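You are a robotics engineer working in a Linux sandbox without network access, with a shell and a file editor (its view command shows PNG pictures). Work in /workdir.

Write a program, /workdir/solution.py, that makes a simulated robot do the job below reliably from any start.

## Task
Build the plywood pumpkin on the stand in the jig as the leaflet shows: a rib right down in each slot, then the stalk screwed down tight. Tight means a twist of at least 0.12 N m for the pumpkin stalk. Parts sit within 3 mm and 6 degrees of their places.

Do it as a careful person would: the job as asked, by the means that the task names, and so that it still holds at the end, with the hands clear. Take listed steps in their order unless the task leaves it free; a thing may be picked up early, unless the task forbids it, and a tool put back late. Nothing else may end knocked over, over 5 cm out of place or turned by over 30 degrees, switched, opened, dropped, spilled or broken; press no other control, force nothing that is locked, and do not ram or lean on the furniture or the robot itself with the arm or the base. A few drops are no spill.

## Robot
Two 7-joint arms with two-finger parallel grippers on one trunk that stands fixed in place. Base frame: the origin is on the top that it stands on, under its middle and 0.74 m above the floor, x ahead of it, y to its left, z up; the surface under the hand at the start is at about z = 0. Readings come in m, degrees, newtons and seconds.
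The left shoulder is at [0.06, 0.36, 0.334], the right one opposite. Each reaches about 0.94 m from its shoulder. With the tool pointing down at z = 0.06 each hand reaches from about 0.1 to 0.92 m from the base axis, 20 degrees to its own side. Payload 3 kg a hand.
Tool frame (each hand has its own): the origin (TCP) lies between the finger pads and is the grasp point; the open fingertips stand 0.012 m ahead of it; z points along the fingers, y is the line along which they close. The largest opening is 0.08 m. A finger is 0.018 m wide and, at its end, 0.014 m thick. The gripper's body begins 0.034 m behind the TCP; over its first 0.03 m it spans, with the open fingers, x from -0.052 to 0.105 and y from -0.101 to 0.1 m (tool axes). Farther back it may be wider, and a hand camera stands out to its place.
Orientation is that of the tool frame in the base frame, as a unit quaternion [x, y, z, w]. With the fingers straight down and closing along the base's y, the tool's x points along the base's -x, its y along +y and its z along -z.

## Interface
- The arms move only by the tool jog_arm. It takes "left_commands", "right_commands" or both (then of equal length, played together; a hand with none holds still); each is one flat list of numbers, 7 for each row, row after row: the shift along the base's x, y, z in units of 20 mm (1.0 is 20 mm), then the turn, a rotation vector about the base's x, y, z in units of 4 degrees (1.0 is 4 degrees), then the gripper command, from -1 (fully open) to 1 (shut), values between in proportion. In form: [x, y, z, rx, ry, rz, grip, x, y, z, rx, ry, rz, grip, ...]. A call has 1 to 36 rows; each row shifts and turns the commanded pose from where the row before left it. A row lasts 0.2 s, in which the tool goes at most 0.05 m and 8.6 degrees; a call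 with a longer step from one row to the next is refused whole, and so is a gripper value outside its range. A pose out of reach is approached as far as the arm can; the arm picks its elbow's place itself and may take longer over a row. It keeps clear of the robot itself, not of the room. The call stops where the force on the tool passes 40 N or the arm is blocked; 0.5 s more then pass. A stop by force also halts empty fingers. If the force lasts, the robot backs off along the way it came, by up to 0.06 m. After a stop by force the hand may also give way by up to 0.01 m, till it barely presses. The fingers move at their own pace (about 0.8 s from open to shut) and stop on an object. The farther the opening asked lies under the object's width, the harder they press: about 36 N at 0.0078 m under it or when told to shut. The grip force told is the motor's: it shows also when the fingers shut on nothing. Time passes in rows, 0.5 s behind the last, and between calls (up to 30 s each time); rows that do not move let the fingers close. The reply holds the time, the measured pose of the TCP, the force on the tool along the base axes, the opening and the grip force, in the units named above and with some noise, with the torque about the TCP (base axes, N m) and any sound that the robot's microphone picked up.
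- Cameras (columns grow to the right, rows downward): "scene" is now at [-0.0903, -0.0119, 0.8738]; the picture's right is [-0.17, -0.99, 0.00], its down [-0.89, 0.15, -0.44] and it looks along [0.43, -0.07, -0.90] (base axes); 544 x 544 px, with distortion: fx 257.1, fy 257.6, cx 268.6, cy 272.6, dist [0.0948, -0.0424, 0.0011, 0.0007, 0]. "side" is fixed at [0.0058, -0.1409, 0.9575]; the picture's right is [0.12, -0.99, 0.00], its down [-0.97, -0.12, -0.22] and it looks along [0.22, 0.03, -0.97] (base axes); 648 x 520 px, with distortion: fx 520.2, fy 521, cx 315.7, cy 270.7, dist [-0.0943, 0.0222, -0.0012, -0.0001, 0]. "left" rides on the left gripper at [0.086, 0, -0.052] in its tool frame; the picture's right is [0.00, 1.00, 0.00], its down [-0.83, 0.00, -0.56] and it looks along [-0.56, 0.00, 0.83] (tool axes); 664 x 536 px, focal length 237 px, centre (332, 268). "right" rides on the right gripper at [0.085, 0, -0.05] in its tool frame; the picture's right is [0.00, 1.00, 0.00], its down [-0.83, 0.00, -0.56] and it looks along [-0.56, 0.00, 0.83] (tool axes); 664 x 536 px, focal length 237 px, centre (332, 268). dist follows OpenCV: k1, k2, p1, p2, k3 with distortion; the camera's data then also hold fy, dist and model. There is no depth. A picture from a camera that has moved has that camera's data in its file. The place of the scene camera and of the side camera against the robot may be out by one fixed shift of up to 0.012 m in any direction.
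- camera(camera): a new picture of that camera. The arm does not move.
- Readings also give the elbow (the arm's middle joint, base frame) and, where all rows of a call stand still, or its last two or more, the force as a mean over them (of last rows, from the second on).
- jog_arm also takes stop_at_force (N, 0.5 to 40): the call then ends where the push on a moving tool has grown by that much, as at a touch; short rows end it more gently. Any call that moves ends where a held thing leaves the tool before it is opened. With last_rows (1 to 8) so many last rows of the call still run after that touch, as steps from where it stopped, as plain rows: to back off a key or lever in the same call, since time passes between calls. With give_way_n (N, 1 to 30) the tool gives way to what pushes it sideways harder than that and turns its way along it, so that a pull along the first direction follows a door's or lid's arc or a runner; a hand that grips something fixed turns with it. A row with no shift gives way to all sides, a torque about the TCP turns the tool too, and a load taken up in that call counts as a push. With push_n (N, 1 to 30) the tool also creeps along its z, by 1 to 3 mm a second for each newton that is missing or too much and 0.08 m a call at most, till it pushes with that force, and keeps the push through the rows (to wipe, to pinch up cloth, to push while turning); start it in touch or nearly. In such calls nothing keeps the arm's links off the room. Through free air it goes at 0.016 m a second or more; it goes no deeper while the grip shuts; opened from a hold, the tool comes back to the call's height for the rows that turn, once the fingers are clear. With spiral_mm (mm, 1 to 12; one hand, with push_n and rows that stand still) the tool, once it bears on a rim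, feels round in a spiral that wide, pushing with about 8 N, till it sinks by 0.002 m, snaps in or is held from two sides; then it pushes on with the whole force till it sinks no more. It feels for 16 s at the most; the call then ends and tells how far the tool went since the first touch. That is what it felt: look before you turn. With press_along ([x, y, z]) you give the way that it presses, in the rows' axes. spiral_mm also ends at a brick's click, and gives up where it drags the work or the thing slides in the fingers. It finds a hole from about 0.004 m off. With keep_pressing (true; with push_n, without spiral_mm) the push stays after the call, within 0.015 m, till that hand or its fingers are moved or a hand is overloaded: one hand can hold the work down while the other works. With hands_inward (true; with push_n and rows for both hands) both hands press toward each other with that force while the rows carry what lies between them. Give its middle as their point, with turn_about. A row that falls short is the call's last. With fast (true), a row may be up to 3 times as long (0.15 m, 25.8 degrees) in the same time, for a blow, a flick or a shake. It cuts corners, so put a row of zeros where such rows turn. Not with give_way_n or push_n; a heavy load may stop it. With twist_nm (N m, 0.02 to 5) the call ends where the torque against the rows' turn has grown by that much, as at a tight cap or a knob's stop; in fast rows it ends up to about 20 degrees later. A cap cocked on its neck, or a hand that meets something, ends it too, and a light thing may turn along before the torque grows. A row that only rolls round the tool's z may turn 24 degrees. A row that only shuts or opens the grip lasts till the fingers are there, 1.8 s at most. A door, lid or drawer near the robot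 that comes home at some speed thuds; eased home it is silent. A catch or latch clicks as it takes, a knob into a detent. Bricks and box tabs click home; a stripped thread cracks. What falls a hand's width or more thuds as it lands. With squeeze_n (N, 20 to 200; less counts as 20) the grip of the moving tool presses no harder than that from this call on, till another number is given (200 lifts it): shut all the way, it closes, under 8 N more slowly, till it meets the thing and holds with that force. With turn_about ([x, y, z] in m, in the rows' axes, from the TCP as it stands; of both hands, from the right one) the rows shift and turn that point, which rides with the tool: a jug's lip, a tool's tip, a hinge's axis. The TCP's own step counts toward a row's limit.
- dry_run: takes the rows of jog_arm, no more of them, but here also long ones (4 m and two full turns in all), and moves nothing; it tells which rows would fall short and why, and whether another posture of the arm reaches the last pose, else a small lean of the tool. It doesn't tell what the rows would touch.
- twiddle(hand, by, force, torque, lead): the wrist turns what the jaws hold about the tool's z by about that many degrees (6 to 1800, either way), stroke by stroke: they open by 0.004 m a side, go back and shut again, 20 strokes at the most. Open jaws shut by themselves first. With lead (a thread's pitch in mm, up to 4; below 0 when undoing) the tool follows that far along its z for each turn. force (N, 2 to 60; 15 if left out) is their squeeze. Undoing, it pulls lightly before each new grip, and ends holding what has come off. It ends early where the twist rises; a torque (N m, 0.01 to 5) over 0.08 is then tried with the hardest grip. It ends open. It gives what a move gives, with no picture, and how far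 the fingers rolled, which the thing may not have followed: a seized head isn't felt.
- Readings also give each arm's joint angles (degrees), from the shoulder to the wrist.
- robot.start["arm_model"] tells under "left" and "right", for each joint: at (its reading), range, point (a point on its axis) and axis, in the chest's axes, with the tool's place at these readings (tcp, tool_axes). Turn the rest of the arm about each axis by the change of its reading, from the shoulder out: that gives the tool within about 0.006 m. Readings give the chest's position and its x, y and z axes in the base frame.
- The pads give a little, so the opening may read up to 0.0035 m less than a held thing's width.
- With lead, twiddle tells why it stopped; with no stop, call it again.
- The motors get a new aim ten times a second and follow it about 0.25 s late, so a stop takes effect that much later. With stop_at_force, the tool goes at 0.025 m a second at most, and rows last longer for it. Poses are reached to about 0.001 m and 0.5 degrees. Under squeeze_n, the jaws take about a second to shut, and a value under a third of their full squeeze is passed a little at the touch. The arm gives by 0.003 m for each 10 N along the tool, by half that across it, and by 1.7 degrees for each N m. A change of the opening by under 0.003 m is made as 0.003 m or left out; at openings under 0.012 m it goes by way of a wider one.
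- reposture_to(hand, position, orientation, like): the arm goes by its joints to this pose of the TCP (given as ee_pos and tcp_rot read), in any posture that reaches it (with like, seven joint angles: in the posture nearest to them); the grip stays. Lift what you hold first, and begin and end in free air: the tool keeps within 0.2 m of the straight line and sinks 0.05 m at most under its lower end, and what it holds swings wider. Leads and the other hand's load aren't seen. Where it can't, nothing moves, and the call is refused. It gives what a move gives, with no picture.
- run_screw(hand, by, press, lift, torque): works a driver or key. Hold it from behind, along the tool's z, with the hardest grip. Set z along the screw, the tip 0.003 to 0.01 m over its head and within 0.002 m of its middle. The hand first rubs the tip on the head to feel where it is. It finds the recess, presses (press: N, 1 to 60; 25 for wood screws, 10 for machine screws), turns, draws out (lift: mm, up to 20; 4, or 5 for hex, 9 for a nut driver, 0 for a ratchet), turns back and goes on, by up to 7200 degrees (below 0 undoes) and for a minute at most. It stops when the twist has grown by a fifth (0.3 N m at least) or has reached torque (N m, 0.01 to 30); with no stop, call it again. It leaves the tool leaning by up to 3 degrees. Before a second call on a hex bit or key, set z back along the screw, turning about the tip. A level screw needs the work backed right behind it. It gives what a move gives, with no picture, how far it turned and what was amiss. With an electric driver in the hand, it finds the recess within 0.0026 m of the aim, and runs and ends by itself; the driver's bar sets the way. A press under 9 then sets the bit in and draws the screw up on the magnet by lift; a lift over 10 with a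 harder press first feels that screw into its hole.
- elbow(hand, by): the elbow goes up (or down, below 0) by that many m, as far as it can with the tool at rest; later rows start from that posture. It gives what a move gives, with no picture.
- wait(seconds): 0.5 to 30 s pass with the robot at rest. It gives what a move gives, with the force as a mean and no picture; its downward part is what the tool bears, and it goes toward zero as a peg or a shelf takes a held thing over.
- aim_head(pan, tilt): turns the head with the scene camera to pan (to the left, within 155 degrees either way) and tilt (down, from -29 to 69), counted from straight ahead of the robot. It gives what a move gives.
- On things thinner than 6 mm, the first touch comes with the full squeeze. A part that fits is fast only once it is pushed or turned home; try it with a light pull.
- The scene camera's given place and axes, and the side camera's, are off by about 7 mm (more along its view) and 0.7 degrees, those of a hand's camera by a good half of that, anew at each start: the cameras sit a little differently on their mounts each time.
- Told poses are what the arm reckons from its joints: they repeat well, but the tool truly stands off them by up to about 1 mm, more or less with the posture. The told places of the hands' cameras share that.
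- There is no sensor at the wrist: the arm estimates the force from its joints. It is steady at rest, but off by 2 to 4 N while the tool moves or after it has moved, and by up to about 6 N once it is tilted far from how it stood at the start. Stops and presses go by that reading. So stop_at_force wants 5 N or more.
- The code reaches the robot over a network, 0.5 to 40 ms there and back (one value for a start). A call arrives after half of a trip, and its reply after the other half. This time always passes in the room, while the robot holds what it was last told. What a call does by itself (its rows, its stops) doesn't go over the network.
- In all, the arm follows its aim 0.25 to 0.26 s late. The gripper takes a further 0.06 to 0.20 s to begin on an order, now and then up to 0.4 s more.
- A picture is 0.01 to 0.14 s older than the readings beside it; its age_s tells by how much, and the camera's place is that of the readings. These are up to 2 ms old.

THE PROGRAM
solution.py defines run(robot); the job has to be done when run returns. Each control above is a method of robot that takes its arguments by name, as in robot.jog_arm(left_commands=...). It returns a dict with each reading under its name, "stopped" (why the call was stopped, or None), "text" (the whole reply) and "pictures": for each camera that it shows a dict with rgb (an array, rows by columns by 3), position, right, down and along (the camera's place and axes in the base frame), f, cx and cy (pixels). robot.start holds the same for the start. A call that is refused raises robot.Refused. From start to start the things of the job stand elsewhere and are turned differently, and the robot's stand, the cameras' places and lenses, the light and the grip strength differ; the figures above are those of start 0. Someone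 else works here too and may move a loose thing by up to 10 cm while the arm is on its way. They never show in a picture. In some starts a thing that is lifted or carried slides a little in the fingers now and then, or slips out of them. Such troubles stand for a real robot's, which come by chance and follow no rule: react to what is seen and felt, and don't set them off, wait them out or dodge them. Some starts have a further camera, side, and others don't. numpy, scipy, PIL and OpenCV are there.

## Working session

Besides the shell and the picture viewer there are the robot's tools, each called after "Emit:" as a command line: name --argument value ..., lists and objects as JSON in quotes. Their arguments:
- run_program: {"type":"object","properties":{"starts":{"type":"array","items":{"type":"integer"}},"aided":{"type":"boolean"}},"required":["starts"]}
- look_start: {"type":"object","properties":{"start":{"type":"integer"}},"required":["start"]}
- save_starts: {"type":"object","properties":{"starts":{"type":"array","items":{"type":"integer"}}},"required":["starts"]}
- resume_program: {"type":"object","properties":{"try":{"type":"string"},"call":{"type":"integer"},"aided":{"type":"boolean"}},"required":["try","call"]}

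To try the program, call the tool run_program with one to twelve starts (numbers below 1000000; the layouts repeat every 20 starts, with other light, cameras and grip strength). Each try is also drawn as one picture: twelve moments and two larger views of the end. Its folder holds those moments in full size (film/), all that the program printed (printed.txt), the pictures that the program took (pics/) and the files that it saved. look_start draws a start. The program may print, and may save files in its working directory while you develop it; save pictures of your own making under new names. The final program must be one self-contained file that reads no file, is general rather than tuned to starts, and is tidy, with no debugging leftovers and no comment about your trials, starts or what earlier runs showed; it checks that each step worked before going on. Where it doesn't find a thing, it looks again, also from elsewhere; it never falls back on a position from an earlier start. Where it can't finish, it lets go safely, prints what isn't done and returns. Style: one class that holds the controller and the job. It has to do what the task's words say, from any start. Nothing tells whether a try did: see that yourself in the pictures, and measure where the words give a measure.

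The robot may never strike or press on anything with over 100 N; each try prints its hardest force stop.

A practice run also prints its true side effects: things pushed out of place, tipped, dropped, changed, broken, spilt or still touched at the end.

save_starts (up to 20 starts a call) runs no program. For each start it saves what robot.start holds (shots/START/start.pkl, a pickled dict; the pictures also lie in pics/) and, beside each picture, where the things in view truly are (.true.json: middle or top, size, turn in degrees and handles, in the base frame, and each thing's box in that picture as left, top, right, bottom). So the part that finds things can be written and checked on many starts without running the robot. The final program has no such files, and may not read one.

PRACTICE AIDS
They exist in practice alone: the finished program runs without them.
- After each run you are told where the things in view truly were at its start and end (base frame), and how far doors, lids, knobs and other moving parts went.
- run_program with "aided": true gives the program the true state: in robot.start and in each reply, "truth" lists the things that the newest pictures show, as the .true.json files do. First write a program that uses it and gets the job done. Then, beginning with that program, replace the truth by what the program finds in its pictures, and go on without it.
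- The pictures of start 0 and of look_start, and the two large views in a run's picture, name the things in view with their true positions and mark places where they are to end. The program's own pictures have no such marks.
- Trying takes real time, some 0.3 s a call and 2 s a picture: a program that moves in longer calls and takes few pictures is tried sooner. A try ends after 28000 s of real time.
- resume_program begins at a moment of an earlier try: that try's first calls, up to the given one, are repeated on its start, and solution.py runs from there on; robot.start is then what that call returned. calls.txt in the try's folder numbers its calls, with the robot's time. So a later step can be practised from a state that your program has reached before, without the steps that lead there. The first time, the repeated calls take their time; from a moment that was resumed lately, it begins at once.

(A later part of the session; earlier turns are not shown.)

```bash
cd /workdir && cat kin.py hold.py foot.py dev.py tr.sh ex7.py
```

```text
# ---------------------------------------------------------------- the arms

SWIVELS = np.array([0, 20, 40, 65, -25, -55])
REST = np.array([0.0, -15, 0, 65, 0, 130, 0])


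def make_arm(start, name):
    """What is known of an arm: its joints, how its camera sits, and what its fingers were last told."""
    model, chest = start['arm_model'][name], np.array(start['chest position'])
    points = np.array(model['point']) + chest
    return Record(name=name, side=np.sign(points[0, 1]), at=np.array(model['at']), limits=np.array(model['range']).T,
                  points=points, axes=np.array(model['axis']), shoulder=points[0],
                  tool=pose_of(model['tcp'] + chest, np.array(model['tool_axes']).T),
                  elbow_room=abs(points[0, 1]) + 0.13, blocked=False, opening=0.08, held=None, rim=None,
                  white=None, eye=None, mount=np.zeros(6), skew=np.zeros(3), sightings=[])


def arm_frames(arm, postures):
    """For each posture (seven angles): a point on each joint's axis, the axes, and the tool's pose."""
    frames, points, axes = np.tile(np.eye(4), (len(postures), 1, 1)), [], []
    for point, axis, angles in zip(arm.points, arm.axes, (postures - arm.at).T):
        points.append(frames[:, :3, :3] @ point + frames[:, :3, 3])
        axes.append(frames[:, :3, :3] @ axis)
        step = np.tile(np.eye(4), (len(postures), 1, 1))
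        step[:, :3, :3] = Rotation.from_rotvec(np.outer(angles * DEG, axis)).as_matrix()
        step[:, :3, 3] = point - step[:, :3, :3] @ point
        frames = frames @ step
    return np.stack(points, 1), np.stack(axes, 1), frames @ arm.tool


def elbow_gap(arm, postures):
    """For each posture, how much farther the elbow might stand out to the side."""
    points, axes, _ = arm_frames(arm, postures.reshape(-1, 7))
    gaps = arm.elbow_room - arm.side * points[:, 3, 1] - 0.05 * np.abs(axes[:, 3, 1]) - 0.06
    return gaps.reshape(postures.shape[:-1])


def solve_arm(arm, goals, swivels=SWIVELS):
    """Postures for the goals, one for each angle of the third joint, and how strained each is (inf: out of reach)."""
    shape, free = (len(goals), len(swivels)), [0, 1, 3, 4, 5, 6]
    goals = np.repeat(goals, len(swivels), 0)
    wrists = goals[:, :3, 3] - 0.21 * goals[:, :3, 2] - arm.shoulder
    postures = np.tile([0, 25, 0, 110, 0, 50, 0.0], (len(goals), 1))
    postures[:, 2] = np.tile(swivels, shape[0])
    postures[:, 0] = -arm.side * np.arctan2(wrists[:, 1], wrists[:, 0]) / DEG + 0.8 * postures[:, 2]
    for attempt in range(24):
        points, axes, tools = arm_frames(arm, postures)
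        turns = Rotation.from_matrix(goals[:, :3, :3] @ tools[:, :3, :3].transpose(0, 2, 1)).as_rotvec()
        if attempt == 0:
            postures[:, 6] += (turns * axes[:, 6]).sum(1) / DEG
            continue
        miss = np.c_[(goals - tools)[:, :3, 3], 0.3 * turns]
        slopes = np.concatenate([np.cross(axes, tools[:, None, :3, 3] - points), 0.3 * axes], 2)[:, free]
        step = np.linalg.solve(slopes @ slopes.transpose(0, 2, 1) + 2e-4 * np.eye(6), slopes @ miss[..., None])[..., 0]
        postures[:, free] += step / np.maximum(1, np.abs(step).max(1, keepdims=True) / 0.4) / DEG
    middle = arm.limits.mean(0)
    postures = wrap(postures - middle) + middle
    spare = np.minimum(postures - arm.limits[0] - [0, 0, 0, 18, 0, 0, 0], arm.limits[1] - postures)
    forearm = points[:, 3, None] + np.linspace(0, 1, 6)[:, None] * (points[:, 4] - points[:, 3])[:, None]
    from_trunk = np.linalg.norm(forearm[..., :2], axis=2).min(1)
    from_wall = elbow_gap(arm, postures)
    strain = (((1 - spare / 20).clip(0) ** 2).sum(1) * 4 + np.abs(postures[:, 2] - 10) / 40
              + (np.abs(postures[:, 4]) - 60).clip(0) / 30 + (0.21 - from_trunk).clip(0) / 0.02
              + (0.02 - from_wall).clip(0) / 0.01)
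    strain[(spare.min(1) < 2) | (np.linalg.norm(miss, axis=1) > 0.001) | (points[:, 3, 2] < 0.3)] = np.inf
    strain[from_wall < 0] = np.inf
    return postures.reshape(*shape, 7), strain.reshape(shape)


BALL = np.array([np.array(way) / np.linalg.norm(way) for way in product((-1, 0, 1), repeat=3) if any(way)])


def link_points(arm, postures):
    """For each posture, points on the wrist and on the near half of the forearm."""
    points = arm_frames(arm, postures)[0]
    middles = [points[:, 6]] + [points[:, 4] + part * (points[:, 3] - points[:, 4]) for part in (0, 0.25, 0.5)]
    return np.concatenate([middle[:, None] + 0.065 * BALL for middle in middles], 1)


# ---------------------------------------------------------------- the hand, and the ways it can hold the parts

def hand_pose(position, yaw, lean=0.0):
    """Fingers down, looking toward the heading yaw; a positive lean lifts the camera's side."""
    return pose_of(position, turn(UP, yaw) @ np.diag([-1.0, 1.0, -1.0]) @ turn([0, 1, 0], lean))


def lean_of(pose):
    return np.arccos(np.clip(-pose[..., 2, 2], -1, 1)) / DEG


def raised(pose, height):
    return shifted(pose, height * UP)


def backed(pose, distance):
    return pose @ pose_of([0, 0, -distance])


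def way(start, goal, step, step_degrees):
    """Poses in even steps from start to goal."""
    shift, angle = (goal - start)[:3, 3], Rotation.from_matrix(goal[:3, :3] @ start[:3, :3].T).as_rotvec()
    count = int(max(np.linalg.norm(shift) / step, np.linalg.norm(angle) / DEG / step_degrees)) + 1
    return [pose_of(start[:3, 3] + part * shift, Rotation.from_rotvec(part * angle).as_matrix() @ start[:3, :3])
            for part in np.arange(1, count + 1) / count]


def block(xs, ys, zs, pitch=9):
    """Points (m) on the faces of a block given in mm."""
    axes = [np.linspace(low, high, int((high - low) / pitch) + 2) for low, high in (xs, ys, zs)]
    points = np.stack(np.meshgrid(*axes), -1).reshape(-1, 3)
    return points[((points == points.min(0)) | (points == points.max(0))).any(1)] * MM


HAND_BODY = np.vstack([block((-56, 48), (-105, 105), (-110, -30)), block((48, 111), (-55, 55), (-100, -32)),
                       block((-52, 52), (-52, 52), (-270, -125), 18)])


@cache
def hand_points(opening):
    """Points on the hand and wrist, a few mm outside them but for the fingers' ends."""
    inner = opening / MM / 2
    one = np.vstack([block((-9, 9), (inner - 3, inner + 17), (4, 12), 6),
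                     block((-12, 12), (inner - 3, inner + 19), (-10, 2), 6),
                     block((-13, 13), (inner - 3, inner + 33), (-34, -16))])
    return np.vstack([HAND_BODY, one, one * [1, -1, 1]])


NARROW, WIDE = 0.024, 0.044
# Along the rib's band: x and z in mm, and the direction across the band in degrees.
SPINE = [(21, 110.6, 90), (44, 113, 90), (58, 110.5, 58), (68, 99, 32), (73, 85, 13), (74, 72, 0), (72, 57.5, -12),
         (66, 42.5, -30), (44.5, 25, 90)]


def face_hold(x, z, yaw, lean, cost):
    """The tool in the rib's axes, with a finger on each face."""
    return Record(pose=hand_pose([x * MM, 0, z * MM], yaw, lean), opening=NARROW, widths=(0.004, 0.012), cost=cost,
                  touch=0)


def edge_hold(x, z, across, face, flip, lean):
    """The tool in the rib's axes, coming from one face, with the fingertips on the two edges of the band."""
    closing = flip * np.array([np.cos(across * DEG), 0, np.sin(across * DEG)])
    inward = np.array([0, face, 0])
    rotation = np.stack([np.cross(closing, inward), closing, inward], 1) @ turn([0, 1, 0], lean)
    pad = np.array(list(product(range(-9, 10), [0], range(-5, 13)))) * MM @ rotation.T
    depth = pad @ inward
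    touching = pad[depth > depth.max() - 7 * MM].mean(0)
    position = np.array([x, 0, z]) * MM - touching + inward * (touching @ inward + 3 * MM - depth.max())
    return Record(pose=pose_of(position, rotation), opening=WIDE, widths=(0.009, 0.036),
                  cost=6 + abs(z - 72) / 15 + abs(lean) / 20, touch=0.003)


def stalk_hold(yaw, lean, height, back):
    return Record(pose=backed(hand_pose(height * MM * UP, yaw, lean), back * MM), opening=WIDE, widths=(0.018, 0.03),
                  cost=(lean != 0) * 10 + abs(lean) / 8 + abs(height - 28) / 6 + back / 4, touch=0)


# Holds from which a rib can go into its slot. The camera sees a rib best from the side of its tongue (yaw 0).
TOP_HOLDS = [face_hold(x, z, yaw, lean, abs(lean) / 8 + yaw / 30 + (z - 101) / 6)
             for (x, z), yaw, lean in product([(59, 101), (54, 108), (49, 114)], (0, 180), (0, -7, 7, -14, 14, -24, 24))]
OTHER_HOLDS = ([face_hold(x, z, yaw, lean, 6) for (x, z, _), yaw, lean in product(SPINE, (0, 180), range(0, 360, 15))]
               + [edge_hold(*place, face, flip, lean) for place, face, flip, lean
                  in product(SPINE, (1, -1), (1, -1), (0, 12, -12, 22, -22, 34, -34, 45, -45))])
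STALK_HOLDS = ([stalk_hold(yaw, 0, 28, 0) for yaw in range(0, 360, 15)]
               + [stalk_hold(yaw, lean, height, 0) for yaw, lean, height
                  in product(range(0, 360, 15), (12, -12, 22, -22, 32, -32), (30, 36))]
               + [stalk_hold(yaw, sign * lean, 25, back) for yaw, sign, lean, back
                  in product((0, 180), (1, -1), range(45, 115, 8), (0, 4))])

# In the axes of a hand that holds a rib: where the other hand sees its face, and the room it may take after a slide.
VIEWPOINTS = [inverse(hand_pose(0, 0)) @ hand_pose(-0.03 * UP, yaw, -46) @ pose_of([0.065, 0, -0.172])
              for yaw in (90, -90)]
SLID_RIM = block((-70, 70), (-4, 4), (0, 120), 12)
RIB_RIM = RIB[0].samples[::3, 0]
STALK_RIM = np.vstack([ring(25, 0, 18), ring(12, 42, 6)])
RACK = [prism([box(13, 82, -33, 33)], 0, 20.5, [])]
JIG = [prism([box(-85, 85, -50, 50)], 0, 12, []), prism([box(-50, 50, -85, 85)], 0, 12, [])]


def takers(pose, opening):
    """The top holds that the other hand has room for while one hand is at this pose in the rib's axes."""
    giver = cKDTree(apply(pose, hand_points(opening)))
    for hold in TOP_HOLDS:
        if giver.query(apply(hold.pose, hand_points(hold.opening)), distance_upper_bound=0.007)[0].min() > 0.007:
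            yield hold


def meeting(left, right):
    """The turn of a rib that makes two tools, given in its axes, come down on it from the left and from the right."""
    up, leftward = (v / np.linalg.norm(v) for v in (-(left + right)[:3, 2], (right - left)[:3, 2]))
    return np.stack([np.cross(leftward, up), leftward, up])


def flat_in_fingers(held):
    """A rib's pose in the tool's axes, once shutting fingers have squared it up; small leans are left as they are."""
    normal = held[:3, 1] * np.sign(held[1, 1])
    if abs(held[1, 1]) > np.cos(1.5 * DEG) and abs(inverse(held)[1, 3]) < 1 * MM:
        return held
    squared = pose_of(rotation=Rotation.align_vectors([[0, 1, 0]], [normal])[0].as_matrix()) @ held
    return shifted(squared, [0, -squared[1, 3], 0])


import pickle, traceback
np.set_printoptions(suppress=True, linewidth=200, legacy='1.25')
TRACE = []
def pp(T): return f"{np.round(T[:3,3]*1000,1)} {np.round(Rotation.from_matrix(T[:3,:3]).as_euler('xyz',degrees=True),1)}"
def pm(m): return f"{np.round(m[:3]*1000,1)} {np.round(m[3:]/DEG,1)}"
def note(*a): TRACE.append('    ' + ' '.join(str(x) for x in a).replace('np.float64', ''))
class Spy:
    def __init__(s, r):
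        s.r = r; s.start = r.start; s.Refused = r.Refused; s.log = []; s.n = 0; s.elbow = 0
    def __getattr__(s, name):
        def f(**k):
            try: r = getattr(s.r, name)(**k); s.n += 1
            except s.Refused as e: TRACE.append(f"  refused {name} {str(e)[:150]}"); raise
            c = dict(r)
            c['pictures'] = {n: {**p, 'rgb': cv2.imencode('.png', p['rgb'])[1]} for n, p in (r.get('pictures') or {}).items()}
            s.log.append((name, k, c))
            if name == 'dry_run':
                if 'every row' not in r['text']: TRACE.append(f"{s.n} dry no {r['text'][-130:]}") if 'another' not in r['text'] or len(next(iter(k.values()))) > 7 else 0
                return r
            if name == 'camera':
                TRACE.append(f"{s.n} cam"); return r
            h = k.get('hand') or ('left' if 'left_commands' in k else 'right' if 'right_commands' in k else 'left'); p = np.array(r[h + '_ee_pos']); R = Rotation.from_quat(r[h + '_tcp_rot']).as_matrix()
            t = [t for t in r.get('truth', []) if 'rib' in t['name'] or 'stalk' in t['name']]
            t = min(t, key=lambda t: np.linalg.norm(np.array(t['centre']) - p), default=None)
            tt = f"| {t['name'][8:]} {np.round((np.array(t['centre'])-p)@R*1000).astype(int)} z{t['foot_top_z']} y{t['yaw']} t{t['tilt']}" if t and r[h + '_gripper_width'] < 0.026 and np.linalg.norm(np.array(t['centre']) - p) < 0.09 else ''
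            ex = [l.replace('(left hand)','').replace('(right hand)','').replace('stopped in ','')[:60] for l in r['text'].split('\n') if not l.startswith(('hardest', 'stops so', 't:', 'left_', 'right_', 'chest', 'head', 'left joints', 'right joints', 'truth'))]
            s.elbow = min(s.elbow, r['right_elbow'][1])
            TRACE.append(f"{s.n} {name[:3]}{h[0]} t{r['t']} {np.round(p*1000,1)} w{r[h + '_gripper_width']} F{r[h + '_contact_force']} {[x for x in k if 'comm' not in x]} {ex} {tt}")
            return r
        return f
real_run = run
def run(robot):
    spy = Spy(robot)
    try:
        real_run(spy)
    except Exception:
        print(traceback.format_exc()[-900:])
    finally:
        open('trace.txt', 'w').write('\n'.join(TRACE) + '\n')
        pickle.dump((robot.start, spy.log), open('spy.pkl', 'wb'))
        print(spy.elbow, [l.split()[0] + ' ' + l.split()[1][:4] if len(l.split()) > 1 else l.strip() for l in TRACE if l.startswith('    ') and l.split()[0].isupper() and l.split()[0] not in ('ON', 'SPIRAL')])
import pickle,glob,sys,time
exec(''.join(open('/workdir/'+n+'.py').read() for n in ('vis','kin','hold','ctl')))
np.set_printoptions(suppress=True,linewidth=190,legacy='1.25')
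def pp(T): return f"{np.round(T[:3,3]*1000,1)} {np.round(Rotation.from_matrix(T[:3,:3]).as_euler('xyz',degrees=True),1)}"
def pm(m): return f"{np.round(m[:3]*1000,1)} {np.round(m[3:]/DEG,1)}"
def note(*a): print('   ',*a)
def spy(run,st=''):
    start,log=pickle.load(open(glob.glob(f'/workdir/runs/{run}*{st}/spy.pkl')[0],'rb')); return start,[None]+log
def spic(log,i,cam=None):
    P=log[i][2]['pictures']; p=dict(P[cam] if cam else next(iter(P.values()))); p['rgb']=cv2.imdecode(p['rgb'],-1); return p
def last_state(log,i):
    while 'left_ee_pos' not in log[i][2] or log[i][0]=='dry_run': i-=1
    return log[i][2]
def cams(log,name=None): return [i for i in range(1,len(log)) if log[i][0]=='camera' and name in (None,log[i][1]['camera'])]
class Fake:
    Refused=ValueError
    def __init__(s,start,log): s.start,s.log,s.i=start,log,0
    def camera(s,camera): return {'pictures':{camera:spic(s.log,s.i)}}
def builder(run,st=''):
    start,log=spy(run,st); return PumpkinBuilder(Fake(start,log)),log
def view(b,i):
    b.robot.i=i; b.state=last_state(b.robot.log,i); b.arm=b.arms[b.robot.log[i][1]['camera']=='right']; return b.look()
def grid(ims,name,cols=3,labels=None):
    h=max(i.shape[0] for i in ims); w=max(i.shape[1] for i in ims); rows=-(-len(ims)//cols)
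    out=np.zeros((rows*h,cols*w,3),np.uint8)
    for k,i in enumerate(ims):
        i=np.ascontiguousarray(i)
        if labels is not None: cv2.putText(i,str(labels[k]),(4,16),0,0.55,(255,255,0),2)
        out[k//cols*h:k//cols*h+i.shape[0],k%cols*w:k%cols*w+i.shape[1]]=i
    cv2.imwrite('/workdir/v/'+name+'.png',out[...,::-1])
def draw(view,things,others=(),scale=3,box=None,reach=2,gain=1.5):
    im=(255*(view.rgb/255.*gain).clip(0,1)**0.8).astype(np.uint8)
    cam=camera_of(view); E=[]
    for t in things:
        e=find_edges(view,cam,t,[o for o in [*things,*others] if o is not t],reach)
        if e: E.append((e,project(view,cam,apply(t.pose,e.points))))
    if box is None:
        if not E: return im
        P=np.vstack([p for _,p in E]); box=np.r_[(P.min(0)-12).clip(0),P.max(0)+12].astype(int)
    x0,y0,x1,y1=box; im=im[y0:y1,x0:x1]
    if scale>20: scale=scale/max(im.shape[:2])
    im=cv2.resize(im,None,fx=scale,fy=scale,interpolation=cv2.INTER_CUBIC)
    for e,P in E:
        for p,f,m in zip(P,e.found,e.miss):
            q=((p-[x0,y0]+0.5)*scale-0.5)*16
            cv2.circle(im,(int(q[0]),int(q[1])),18,(0,255,0) if f and abs(m)<0.5 else (255,255,0) if f and abs(m)<1 else (255,0,255),-1,cv2.LINE_AA,4)
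    return im
def joints(L,lo=1,hi=None,by=20):
    last={}
    for i in range(lo,hi or len(L)):
        n,k,r=L[i]
        if n in('jog_arm','twiddle','reposture_to','elbow'):
            h=k.get('hand') or ('left' if 'left_commands' in k else 'right'); q=np.array(r[h+'_joint angles'])
            if h not in last or np.abs(q-last[h]).max()>by:
                R=Rotation.from_quat(r[h+'_tcp_rot']).as_matrix(); last[h]=q
                print(i,h[0],np.round(np.array(r[h+'_ee_pos'])*1000).astype(int),int(heading(-R[:,0])),'lean',int(np.arccos(min(1,-R[2,2]))/DEG),q.round().astype(int),np.round(r[h+'_elbow'],2),[l[:150] for l in r['text'].split('\n') if 'reach' in l])
def surveyed(run,st='',both=True):
    """replays the survey from the pictures taken before the first narrowing of the jaws"""
    b,L=builder(run,st)
    end=next((i for i in range(1,len(L)) if L[i][0]=='jog_arm' and min(L[i][2]['left_gripper_width'],L[i][2]['right_gripper_width'])<0.06),len(L))
    for name in ('left','right')[:1+both]:
        V=[view(b,i) for i in cams(L,name) if i<end]
        if not V: continue
        rest=[V[1:],[]] if name=='left' else [V,[]]
        b.look_round=lambda *a,**k: rest.pop(0)
        views=V[:1] if name=='left' else []
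        b.calibrate(views,find_stand(V[0],V[0].tool[:3,3],0.4) if name=='left' else b.stand)
        if name=='left': b.take_stock(views); b.views=views
    del b.look_round
    return b,L
def true_rib(L,i): return [t for t in L[i][2]['truth'] if 'rib' in t['name']]
#!/bin/sh
# tr.sh RUNGLOB [regex]: notes and remarkable lines of a trace
f=$(ls -d /workdir/runs/$1 | tail -1)/trace.txt
awk '/^[0-9]/{n=$1} /^ /{print n, $0} /^[0-9].*(stopped|thud|dry no|reach|left the tool|force)/ && !/\[\] *(\||$)/{print}' $f | sed 's/  */ /g' | grep -E "${2:-.}" | cut -c1-${W:-170}

def run(robot):
    b=PumpkinBuilder(robot); L,R=b.arms
    for b.arm in b.arms: b.rise(0.35); b.rest()
    b.arm=L; b.travel(hand_pose([0.25,-0.05,0.3],-90))
    def ok(p):
        t=b.dry_run([p],4,360); return '#' if 'every row' in t else '+' if 'another posture' in t else '.'
    S=np.array([0.136,-0.257,0.028]); base=np.array([0.06,-0.36,0.028]); u=(S-base)/np.linalg.norm(S-base)
    for q in ([0,-15,0,65,0,130,0],[53,0,-53,50,0,130,0],[-37,0,37,50,0,130,0],[0,30,0,30,0,120,0],[0,-50,0,65,0,150,0]):
        b.arm=R; q=np.array(q,float); P=arm_frames(R,q[None])[2][0]
        robot.reposture_to(hand='right',position=P[:3,3].tolist(),orientation=Rotation.from_matrix(P[:3,:3]).as_quat().tolist(),like=q.tolist())
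        b.call('wait',seconds=0.5); print(b.reading('joint angles')); b.arm=L
        for r in (0.128,0.145,0.16):
            print(r,''.join(ok(hand_pose(base+u*r,-127+d)) for d in (-45,-20,0,20,45,160,180,200)))
    b.arm=R; b.rest(); b.arm=L
    for r in (0.10,0.115,0.128,0.145):
        for lean in (-32,-22,-12,12,22,32):
            print(r,lean,''.join(ok(hand_pose(base+u*r,-127+d+180*(lean>0),lean)) for d in (-40,-20,0,20,40)))
```

```bash
cd /workdir && sed -n 1,400p vis.py
```

```text
"""Builds the plywood pumpkin: six ribs into the stand, then the stalk screwed down tight."""
from functools import cache
from itertools import product
from types import SimpleNamespace as Record

import cv2
import numpy as np
from scipy.linalg import block_diag
from scipy.spatial import cKDTree
from scipy.spatial.transform import Rotation

MM = 0.001
DEG = np.pi / 180
UP = np.array([0.0, 0.0, 1.0])


# ---------------------------------------------------------------- poses (4 x 4 matrices)

def pose_of(position=(0, 0, 0), rotation=np.eye(3)):
    pose = np.eye(4)
    pose[:3, :3] = rotation
    pose[:3, 3] = position
    return pose


def poses_of(positions, rotation_vectors):
    poses = np.tile(np.eye(4), (len(positions), 1, 1))
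    poses[:, :3, :3], poses[:, :3, 3] = Rotation.from_rotvec(rotation_vectors).as_matrix(), positions
    return poses


def turn(axis, degrees):
    return Rotation.from_rotvec(np.asarray(axis, float) * degrees * DEG).as_matrix()


def spin(degrees):
    return pose_of(rotation=turn(UP, degrees))


def shifted(pose, by):
    return pose_of(pose[:3, 3] + by, pose[:3, :3])


def inverse(pose):
    return pose_of(-pose[:3, 3] @ pose[:3, :3], pose[:3, :3].T)


def apply(pose, points):
    return np.asarray(points) @ pose[:3, :3].T + pose[:3, 3]


def apply_each(poses, points):
    return points @ poses[:, :3, :3].transpose(0, 2, 1) + poses[:, None, :3, 3]


def nudged(pose, step):
    """The pose after a shift and a turn (six numbers) in its own axes."""
    return pose @ pose_of(step[:3], Rotation.from_rotvec(step[3:]).as_matrix())


def offset(start, end):
    """The six numbers that nudge start onto end."""
    change = inverse(start) @ end
    return np.r_[change[:3, 3], Rotation.from_matrix(change[:3, :3]).as_rotvec()]


def heading(vector):
    return np.arctan2(vector[1], vector[0]) / DEG


def wrap(degrees, period=360):
    return (degrees + period / 2) % period - period / 2


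def belief(shift_mm, turn_degrees, pivot=(0, 0, 0)):
    """The inverse covariance of a pose whose pivot may shift, and which may turn, by so much in its own axes."""
    lever = np.eye(6)
    lever[:3, 3:] = np.cross(np.eye(3), np.asarray(pivot, float)).T
    lever /= np.r_[np.broadcast_to(shift_mm, 3) * MM, np.broadcast_to(turn_degrees, 3) * DEG][:, None]
    return lever.T @ lever


# ---------------------------------------------------------------- shapes (outlines in mm)

def prism(rings, low, high, edges=('top', 'bottom', 'sides'), frame=np.eye(4), pitch=2.0):
    """An outline (anticlockwise, holes clockwise) drawn out along z, with samples of the named edges.

    A sample holds a point, the edge's direction and the normals of the two faces that meet there.
    """
    rings = [np.asarray(ring, float) for ring in rings]
    corner, size, cell = rings[0].min(0) - 4, np.ptp(rings[0], axis=0) + 8, 0.25
    filled = np.zeros(np.ceil(size[::-1] / cell).astype(int) + 1, np.uint8)
    cv2.fillPoly(filled, [np.round((ring - corner) / cell * 16).astype(np.int32) for ring in rings], 1, shift=4)
    depth = cv2.distanceTransform(filled, cv2.DIST_L2, 5) - cv2.distanceTransform(1 - filled, cv2.DIST_L2, 5)
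    samples = []
    for ring in rings:
        for before, start, end in zip(np.roll(ring, 1, 0), ring, np.roll(ring, -1, 0)):
            length = np.linalg.norm(end - start)
            along = np.r_[(end - start) / length, 0]
            arriving = np.r_[(start - before) / np.linalg.norm(start - before), 0]
            side = np.cross(along, UP)
            count = max(1, round(length / pitch))
            for part in (np.arange(count) + 0.5) / count:
                point = start + part * (end - start)
                samples += [([*point, z], along, side, face) for name, z, face
                            in (('top', high, UP), ('bottom', low, -UP)) if name in edges]
            count = max(3, round((high - low) / pitch)) if 'sides' in edges else 0
            for part in (np.arange(count) + 1) / (count + 1):
                samples.append(([*start, low + part * (high - low)], UP, np.cross(arriving, UP), side))
    samples = np.array(samples).reshape(-1, 4, 3) @ frame[:3, :3].T
    samples[:, 0] = samples[:, 0] * MM + frame[:3, 3]
    corners = np.array([apply(frame, np.c_[rings[0], np.full(len(rings[0]), z)] * MM) for z in (low, high)])
    return Record(samples=samples, corners=corners, to_local=inverse(frame), depth=depth * cell * MM, cell=cell * MM,
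                  low=np.r_[corner, low] * MM, high=np.r_[corner + size, high] * MM)


def circle(radius, count=36, phase=0.0):
    angles = (np.arange(count) * 360 / count + phase) * DEG
    return radius * np.c_[np.cos(angles), np.sin(angles)]


def box(x0, x1, y0, y1):
    return np.array([[x0, y0], [x1, y0], [x1, y1], [x0, y1]], float)


def turned(outline, degrees):
    return np.asarray(outline) @ turn(UP, degrees)[:2, :2].T


def depth_inside(solid, points):
    """How deep points, given in the solid's axes, lie inside its outline."""
    cells = np.rint((points[..., :2] - solid.low[:2]) / solid.cell).astype(int)
    rows, columns = solid.depth.shape
    return solid.depth[cells[..., 1].clip(0, rows - 1), cells[..., 0].clip(0, columns - 1)]


def hidden_by(solid, pose, points, eye, slack=0.35 * MM):
    """Which of the points the solid hides from the eye."""
    to_local = solid.to_local @ inverse(pose)
    start = apply(to_local, points)
    ray = apply(to_local, eye) - start
    ray[np.abs(ray) < 1e-9] = 1e-9
    a, b = (solid.low + [0, 0, slack] - start) / ray, (solid.high - [0, 0, slack] - start) / ray
    enter, leave = np.minimum(a, b).max(1).clip(0), np.maximum(a, b).min(1).clip(None, 1)
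    hidden = leave > enter
    parts = enter[hidden, None] + (leave - enter)[hidden, None] * np.linspace(0, 1, 24)
    way = start[hidden, None] + parts[..., None] * ray[hidden, None]
    hidden[hidden] = (depth_inside(solid, way) > slack).any(1)
    return hidden


SLOT_HEADINGS = np.arange(30, 360, 60)
BASE_TOP, HUB_TOP, STUD_TOP = 21.3, 117.7, 127.0


def stand_shape():
    """The square base with its slots, the post, the notched hub and the stud."""
    slots = [turned(box(33.8, 55.2, -4.25, 4.25)[::-1], angle) for angle in SLOT_HEADINGS]
    arc = np.linspace(9.1, 50.9, 6) * DEG
    sector = np.r_[[[11.6, -4.25], [11.6, 4.25]], 26.9 * np.c_[np.cos(arc), np.sin(arc)]]
    return [prism([box(-65.9, 65.9, -65.9, 65.9)] + slots, 0, BASE_TOP, ['top']),
            prism([circle(7.5)], BASE_TOP, 103.8, []),
            prism([np.vstack([turned(sector, angle) for angle in SLOT_HEADINGS])], 103.8, HUB_TOP),
            prism([circle(3.05, 16)], HUB_TOP, STUD_TOP - 1, ['sides'])]


# A rib's axes are those of its slot: x outward from the stand's middle, z up from the table.
RIB_OUTLINE = np.array([
    [12.3, 105.3], [14.2, 104.1], [42.2, 103.0], [46.6, 101.9], [51.0, 99.2], [55.1, 94.4], [58.2, 88.2],
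    [60.2, 80.6], [61.0, 71.7], [60.1, 62.1], [57.5, 53.4], [53.9, 47.2], [49.2, 42.8], [44.2, 40.7],
    [38.4, 40.1], [27.8, 37.2], [27.8, 22.0], [34.5, 22.0], [34.5, 10.8], [35.5, 9.6], [53.5, 9.6],
    [54.5, 10.8], [54.5, 22.0], [61.8, 22.0], [66.4, 23.8], [69.8, 26.3], [71.5, 29.1], [77.1, 35.6],
    [81.1, 42.9], [84.3, 51.6], [86.3, 61.6], [87.2, 72.9], [86.5, 84.3], [84.7, 93.2], [82.3, 101.0],
    [78.8, 108.2], [74.6, 114.3], [69.6, 119.1], [63.8, 122.5], [57.9, 124.0], [51.9, 124.5], [46.1, 124.0],
    [41.5, 123.4], [30.6, 117.2], [12.3, 117.1]])
RIB_PLANE = pose_of(rotation=turn([1, 0, 0], 90))
RIB = [prism([RIB_OUTLINE], -3.97, 3.97, frame=RIB_PLANE)]
SLIM_RIB = prism([RIB_OUTLINE], -3.7, 3.7, [], RIB_PLANE)  # for drawing, which adds half a pixel all round
SLOTTED_RIB = RIB + [prism([box(15, 80, -25, 25)], 0, 20.5, [])]
TENON, RIB_MIDDLE, TONGUE = np.array([[44.5, 0, 15], [60, 0, 72], [18, 0, 110]]) * MM
STAND = stand_shape()
STALK = [prism([circle(25.05)], 0, 2.8, ['top', 'bottom']),
         prism([circle(15.0, 6, 3.5)], 7.9, 8.9, ['bottom']),
         prism([circle(12.0, 6)], 2.8, 14.0, []),
         prism([circle(12.0, 6)], 14.0, 38.3, ['sides']),
         prism([circle(11.55, 6, -3.5)], 38.3, 41.7, ['top'])]


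LEAFLET_FACE = pose_of([0, 0, 4 * MM], turn([0, 1, 0], -60))
LEAFLET = [prism([box(0, 300, -210, 210)], -4, 0, ['top'], LEAFLET_FACE, pitch=8),
           prism([[[4, 0], [193, 0], [151, 255]]], -208, 208, [], RIB_PLANE)]


def finger(side, opening):
    """The room that one finger takes, in the tool's axes."""
    outline = np.array([[-1, 15], [-1, -14], [10, -45], [44, -45], [19, -3], [17, 15]], float)
    outline = (outline + [opening / MM / 2, 0]) * [side, 1]
    return prism([outline], -12, 12, (), pose_of(rotation=np.array([[0, 0, 1], [1, 0, 0], [0, 1, 0.0]])))


# ---------------------------------------------------------------- pictures

def white_of(picture):
    """The log colour of the gripper's grey body, which fills the lowest rows of a hand camera's picture."""
    return np.log(np.median(picture['rgb'][-14:, 100:-100], (0, 1)) + 8.0)


def ramp(values, low, high):
    return ((values - low) / (high - low)).clip(0, 1).astype(np.float32)


def place_of(picture):
    axes = np.stack([picture['right'], picture['down'], picture['along']], 1)
    return pose_of(picture['position'], Rotation.from_matrix(axes).as_matrix())


def make_view(picture, arm, told, tool, opening):
    """A hand camera's picture, cut off above the gripper's body, with maps of the colours that matter."""
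    rgb = cv2.GaussianBlur(np.asarray(picture['rgb'][:445], np.float32), (0, 0), 0.6)
    red, green, blue = np.moveaxis(np.log(cv2.GaussianBlur(rgb, (0, 0), 0.6) + 8) - arm.white, 2, 0)
    orange = ramp(red - green, 0.38, 0.52)
    view = Record(rgb=rgb, arm=arm, told=told, error=np.zeros(6), f=picture['f'],
                  centre=np.array([picture['cx'], picture['cy']], float), tool=tool,
                  hand=Record(shape=[finger(1, opening), finger(-1, opening)], pose=tool),
                  light=green.astype(np.float32), orange=orange, wood=ramp(red - green, 0.0, 0.08) * (1 - orange),
                  olive=ramp(green - blue, 0.2, 0.3) * ramp(green - red, -0.03, 0.03),
                  table=ramp(2 * green - red - blue, 0.1, 0.18) * ramp(green - red, 0, 0.06)
                  * ramp(green - blue, 0.32, 0.24))
    view.clear = 1 - outline_of(view, camera_of(view), [view.hand])
    view.clear[[0, -1]] = view.clear[:, [0, -1]] = 0
    return view


def camera_of(view):
    return nudged(nudged(view.told, view.arm.mount), view.error)


def draw_solid(mask, corners):
    """Fills in a solid, given the pixels of the corners of its two faces."""
    low, high = np.rint(corners.clip(-2000, 2000) * 8).astype(np.int32)
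    cv2.fillPoly(mask, [low], 1, shift=3)
    for face in np.stack([low, high, np.roll(high, 1, 0), np.roll(low, 1, 0)], 1):
        cv2.fillConvexPoly(mask, face, 1, shift=3)
    return cv2.fillPoly(mask, [high], 1, shift=3)


def outline_of(view, camera, things):
    """A map that is 1 where the things stand in the picture."""
    covered = np.zeros(view.rgb.shape[:2], np.uint8)
    for thing in things:
        for solid in thing.shape:
            corners = apply(thing.pose, solid.corners)
            if ((corners - camera[:3, 3]) @ camera[:3, 2]).min() > 0.005:
                draw_solid(covered, project(view, camera, corners))
    return covered.astype(np.float32)


def project(view, camera, points):
    local = (points - camera[:3, 3]) @ camera[:3, :3]
    return local[..., :2] / local[..., 2:].clip(1e-3) * view.f + view.centre


def in_picture(view, pixels, margin=4):
    rows, columns = view.rgb.shape[:2]
    return ((pixels > margin) & (pixels < [columns - 1 - margin, rows - 1 - margin])).all(-1)


def read(image, pixels):
    """The image's values at pixels (an array of any shape, columns and rows last)."""
    flat = np.asarray(pixels, np.float32).reshape(-1, 2)
    padded = np.resize(flat, (len(flat) // 512 + 1, 512, 2))
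    values = cv2.remap(image, padded, None, cv2.INTER_LINEAR, borderMode=cv2.BORDER_REPLICATE)
    return values.reshape(-1, *image.shape[2:])[:len(flat)].reshape(*pixels.shape[:-1], *image.shape[2:])


def visible(points, eye, things):
    seen = np.ones(len(points), bool)
    for thing in things:
        for solid in thing.shape:
            seen[seen] = ~hidden_by(solid, thing.pose, points[seen], eye)
    return seen


def visible_edges(view, camera, thing, others):
    """The thing's edge samples that the view shows, and which of them lie on its silhouette."""
    samples = np.concatenate([solid.samples for solid in thing.shape])
    sight = apply(inverse(thing.pose), camera[:3, 3]) - samples[:, 0]
    sight /= np.linalg.norm(sight, axis=1, keepdims=True)
    first, second = (samples[:, 2] * sight).sum(1), (samples[:, 3] * sight).sum(1)
    sharp = (samples[:, 2] * samples[:, 3]).sum(1) < 0.87
    silhouette = (first > 0) != (second > 0)
    convex = (np.cross(samples[:, 2], samples[:, 3]) * samples[:, 1]).sum(1) > 0
    convex |= np.abs((samples[:, 2] * samples[:, 3]).sum(1)) < 1e-6
    keep = (silhouette & convex) | (sharp & (first > 0.2) & (second > 0.2))
    keep &= np.abs((samples[:, 1] * sight).sum(1)) < 0.97
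    keep &= in_picture(view, project(view, camera, apply(thing.pose, samples[:, 0])))
    keep[keep] = visible(apply(thing.pose, samples[keep, 0]), camera[:3, 3], [thing, view.hand] + others)
    return samples[keep], silhouette[keep]


def find_edges(view, camera, thing, others, reach):
    """For each visible edge sample, the likeliest edge in the picture across it, within reach pixels."""
    samples, silhouette = visible_edges(view, camera, thing, others)
    if not len(samples):
        return None
    pixels, ahead, beside = (project(view, camera, apply(thing.pose, samples[:, 0] + step * 1e-4))
                             for step in (0, samples[:, 1], samples[:, 2] + samples[:, 3]))
    along = ahead - pixels
    spacing = np.linalg.norm(along, axis=1) * 20
    along /= np.linalg.norm(along, axis=1, keepdims=True)
    across = along[:, ::-1] * [1, -1]
    across *= np.where((across * (beside - pixels)).sum(1) < 0, -1, 1)[:, None]
    steps = np.arange(-reach - 1.5, reach + 1.6, 0.5)
    line = pixels[:, None] + steps[:, None] * across[:, None]
    profile = sum(read(view.rgb, line + shift * along[:, None]) for shift in (-1, 0, 1)) / 3
    change = profile[:, 2:] - profile[:, :-2]
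    level = profile.mean((1, 2))[:, None] + 20
    strength = np.linalg.norm(change + 1.5 * (change - change.mean(2, keepdims=True)), axis=2) / level
    steps = steps[2:-2]
    before, middle, after = strength[:, :-2], strength[:, 1:-1], strength[:, 2:]
    merit = np.minimum(middle, 0.15 + 0.3 * middle) * np.exp(-0.5 * (steps / (0.7 * reach)) ** 2)
    best = np.where((middle >= before) & (middle > after), merit, 0).argmax(1)
    before, middle, after = (values[np.arange(len(best)), best] for values in (before, middle, after))
    found = (middle >= before) & (middle > after) & (middle > 0.05)
    distance = steps[best] + 0.25 * (before - after) / np.minimum(before - 2 * middle + after, -1e-9) * found
    share = np.minimum(spacing / 2, 1) * np.where(silhouette, 1, 0.5)
    return Record(points=samples[:, 0], across=across, pixels=pixels + distance[:, None] * across, share=share,
                  weight=found * share * np.minimum(middle / 0.25, 1), found=found, miss=-distance,
                  crosswise=silhouette & (np.abs(samples[:, 1, 1]) > 0.99))


def edge_equations(view, camera, thing, edges):
    """The edges' misses in pixels, and how they change with a nudge of the thing and of the camera."""
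    local = apply(inverse(camera) @ thing.pose, edges.points)
    miss = ((local[:, :2] / local[:, 2:] * view.f + view.centre - edges.pixels) * edges.across).sum(1)
    slope = np.c_[edges.across, -(edges.across * local[:, :2]).sum(1) / local[:, 2]] * view.f / local[:, 2:]
    own = slope @ (camera[:3, :3].T @ thing.pose[:3, :3])
    return miss, np.c_[own, np.cross(edges.points, own)], -np.c_[slope, np.cross(local, slope)]


def make_thing(shape, pose, shift_mm, turn_degrees, pivot=(0, 0, 0)):
    """A part that is expected at a pose, give or take a shift of its pivot and a turn about it."""
    return Record(shape=shape, pose=pose, expected=pose, belief=belief(shift_mm, turn_degrees, pivot),
                  match=0.0, seen=0.0, edges=[])


def fit(views, things, others=(), reaches=(4, 3, 2), calibrate=False):
    """Moves the things till their edges meet those in the pictures.

    Leaves in each thing's .match the share of its visible edges that were found where they should be.
    With calibrate, the camera's mount and each view's own small error are fitted too.
    """
    count = len(things)
    beliefs = [thing.belief for thing in things]
    beliefs += [belief(5, 0.5)] + [belief(0.25, 0.04)] * len(views) if calibrate else []
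    found = []
    for reach in reaches:
        found = [(v, t, find_edges(view, camera_of(view), thing,
                                   [other for other in [*things, *others] if other is not thing], reach))
                 for v, view in enumerate(views) for t, thing in enumerate(things)]
        found = [entry for entry in found if entry[2]]
        for scale in np.array([0.5, 0.3, 0.2, 0.2]) * reach:
            state = [offset(thing.expected, thing.pose) for thing in things]
            state += [views[0].arm.mount] + [view.error for view in views] if calibrate else []
            normal = block_diag(*beliefs)
            pull = normal @ np.concatenate(state)
            for v, t, edges in found:
                edges.miss, by_thing, by_camera = edge_equations(views[v], camera_of(views[v]), things[t], edges)
                weight = edges.weight / (1 + (edges.miss / scale) ** 2) ** 2 / (scale + 0.3) ** 2
                blocks = np.array([t, count, count + 1 + v] if calibrate else [t])
                index = (blocks[:, None] * 6 + np.arange(6)).ravel()
                slopes = np.c_[by_thing, by_camera, by_camera][:, :len(index)]
                normal[np.ix_(index, index)] += slopes.T @ (slopes * weight[:, None])
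                pull[index] += slopes.T @ (weight * edges.miss)
            step = -np.linalg.solve(normal, pull).reshape(-1, 6)
            for thing, change in zip(things, step):
                thing.pose = nudged(thing.pose, change)
            if calibrate:
                views[0].arm.mount = views[0].arm.mount + step[count]
                for view, change in zip(views, step[count + 1:]):
                    view.error = view.error + change
    for t, thing in enumerate(things):
        thing.edges = [edges for _, index, edges in found if index == t]
        thing.seen = sum(edges.share.sum() for edges in thing.edges)
        met = sum(edges.share[edges.found & (np.abs(edges.miss) < 0.8)].sum() for edges in thing.edges)
        thing.match = met / (thing.seen + 5)


# ---------------------------------------------------------------- free space

CELL = 2 * MM


def table_grid(middle, half, height, cell=CELL):
    xs, ys = (np.arange(m - half, m + half, cell) for m in middle[:2])
    return np.stack([*np.meshgrid(xs, ys, indexing='ij'), np.full((len(xs), len(ys)), height)], -1)


ROOM_CELL, TALLEST, UNSEEN = 0.01, 0.28, 9.0
ROOM = table_grid([0.35, 0], 0.75, 0, ROOM_CELL)
```

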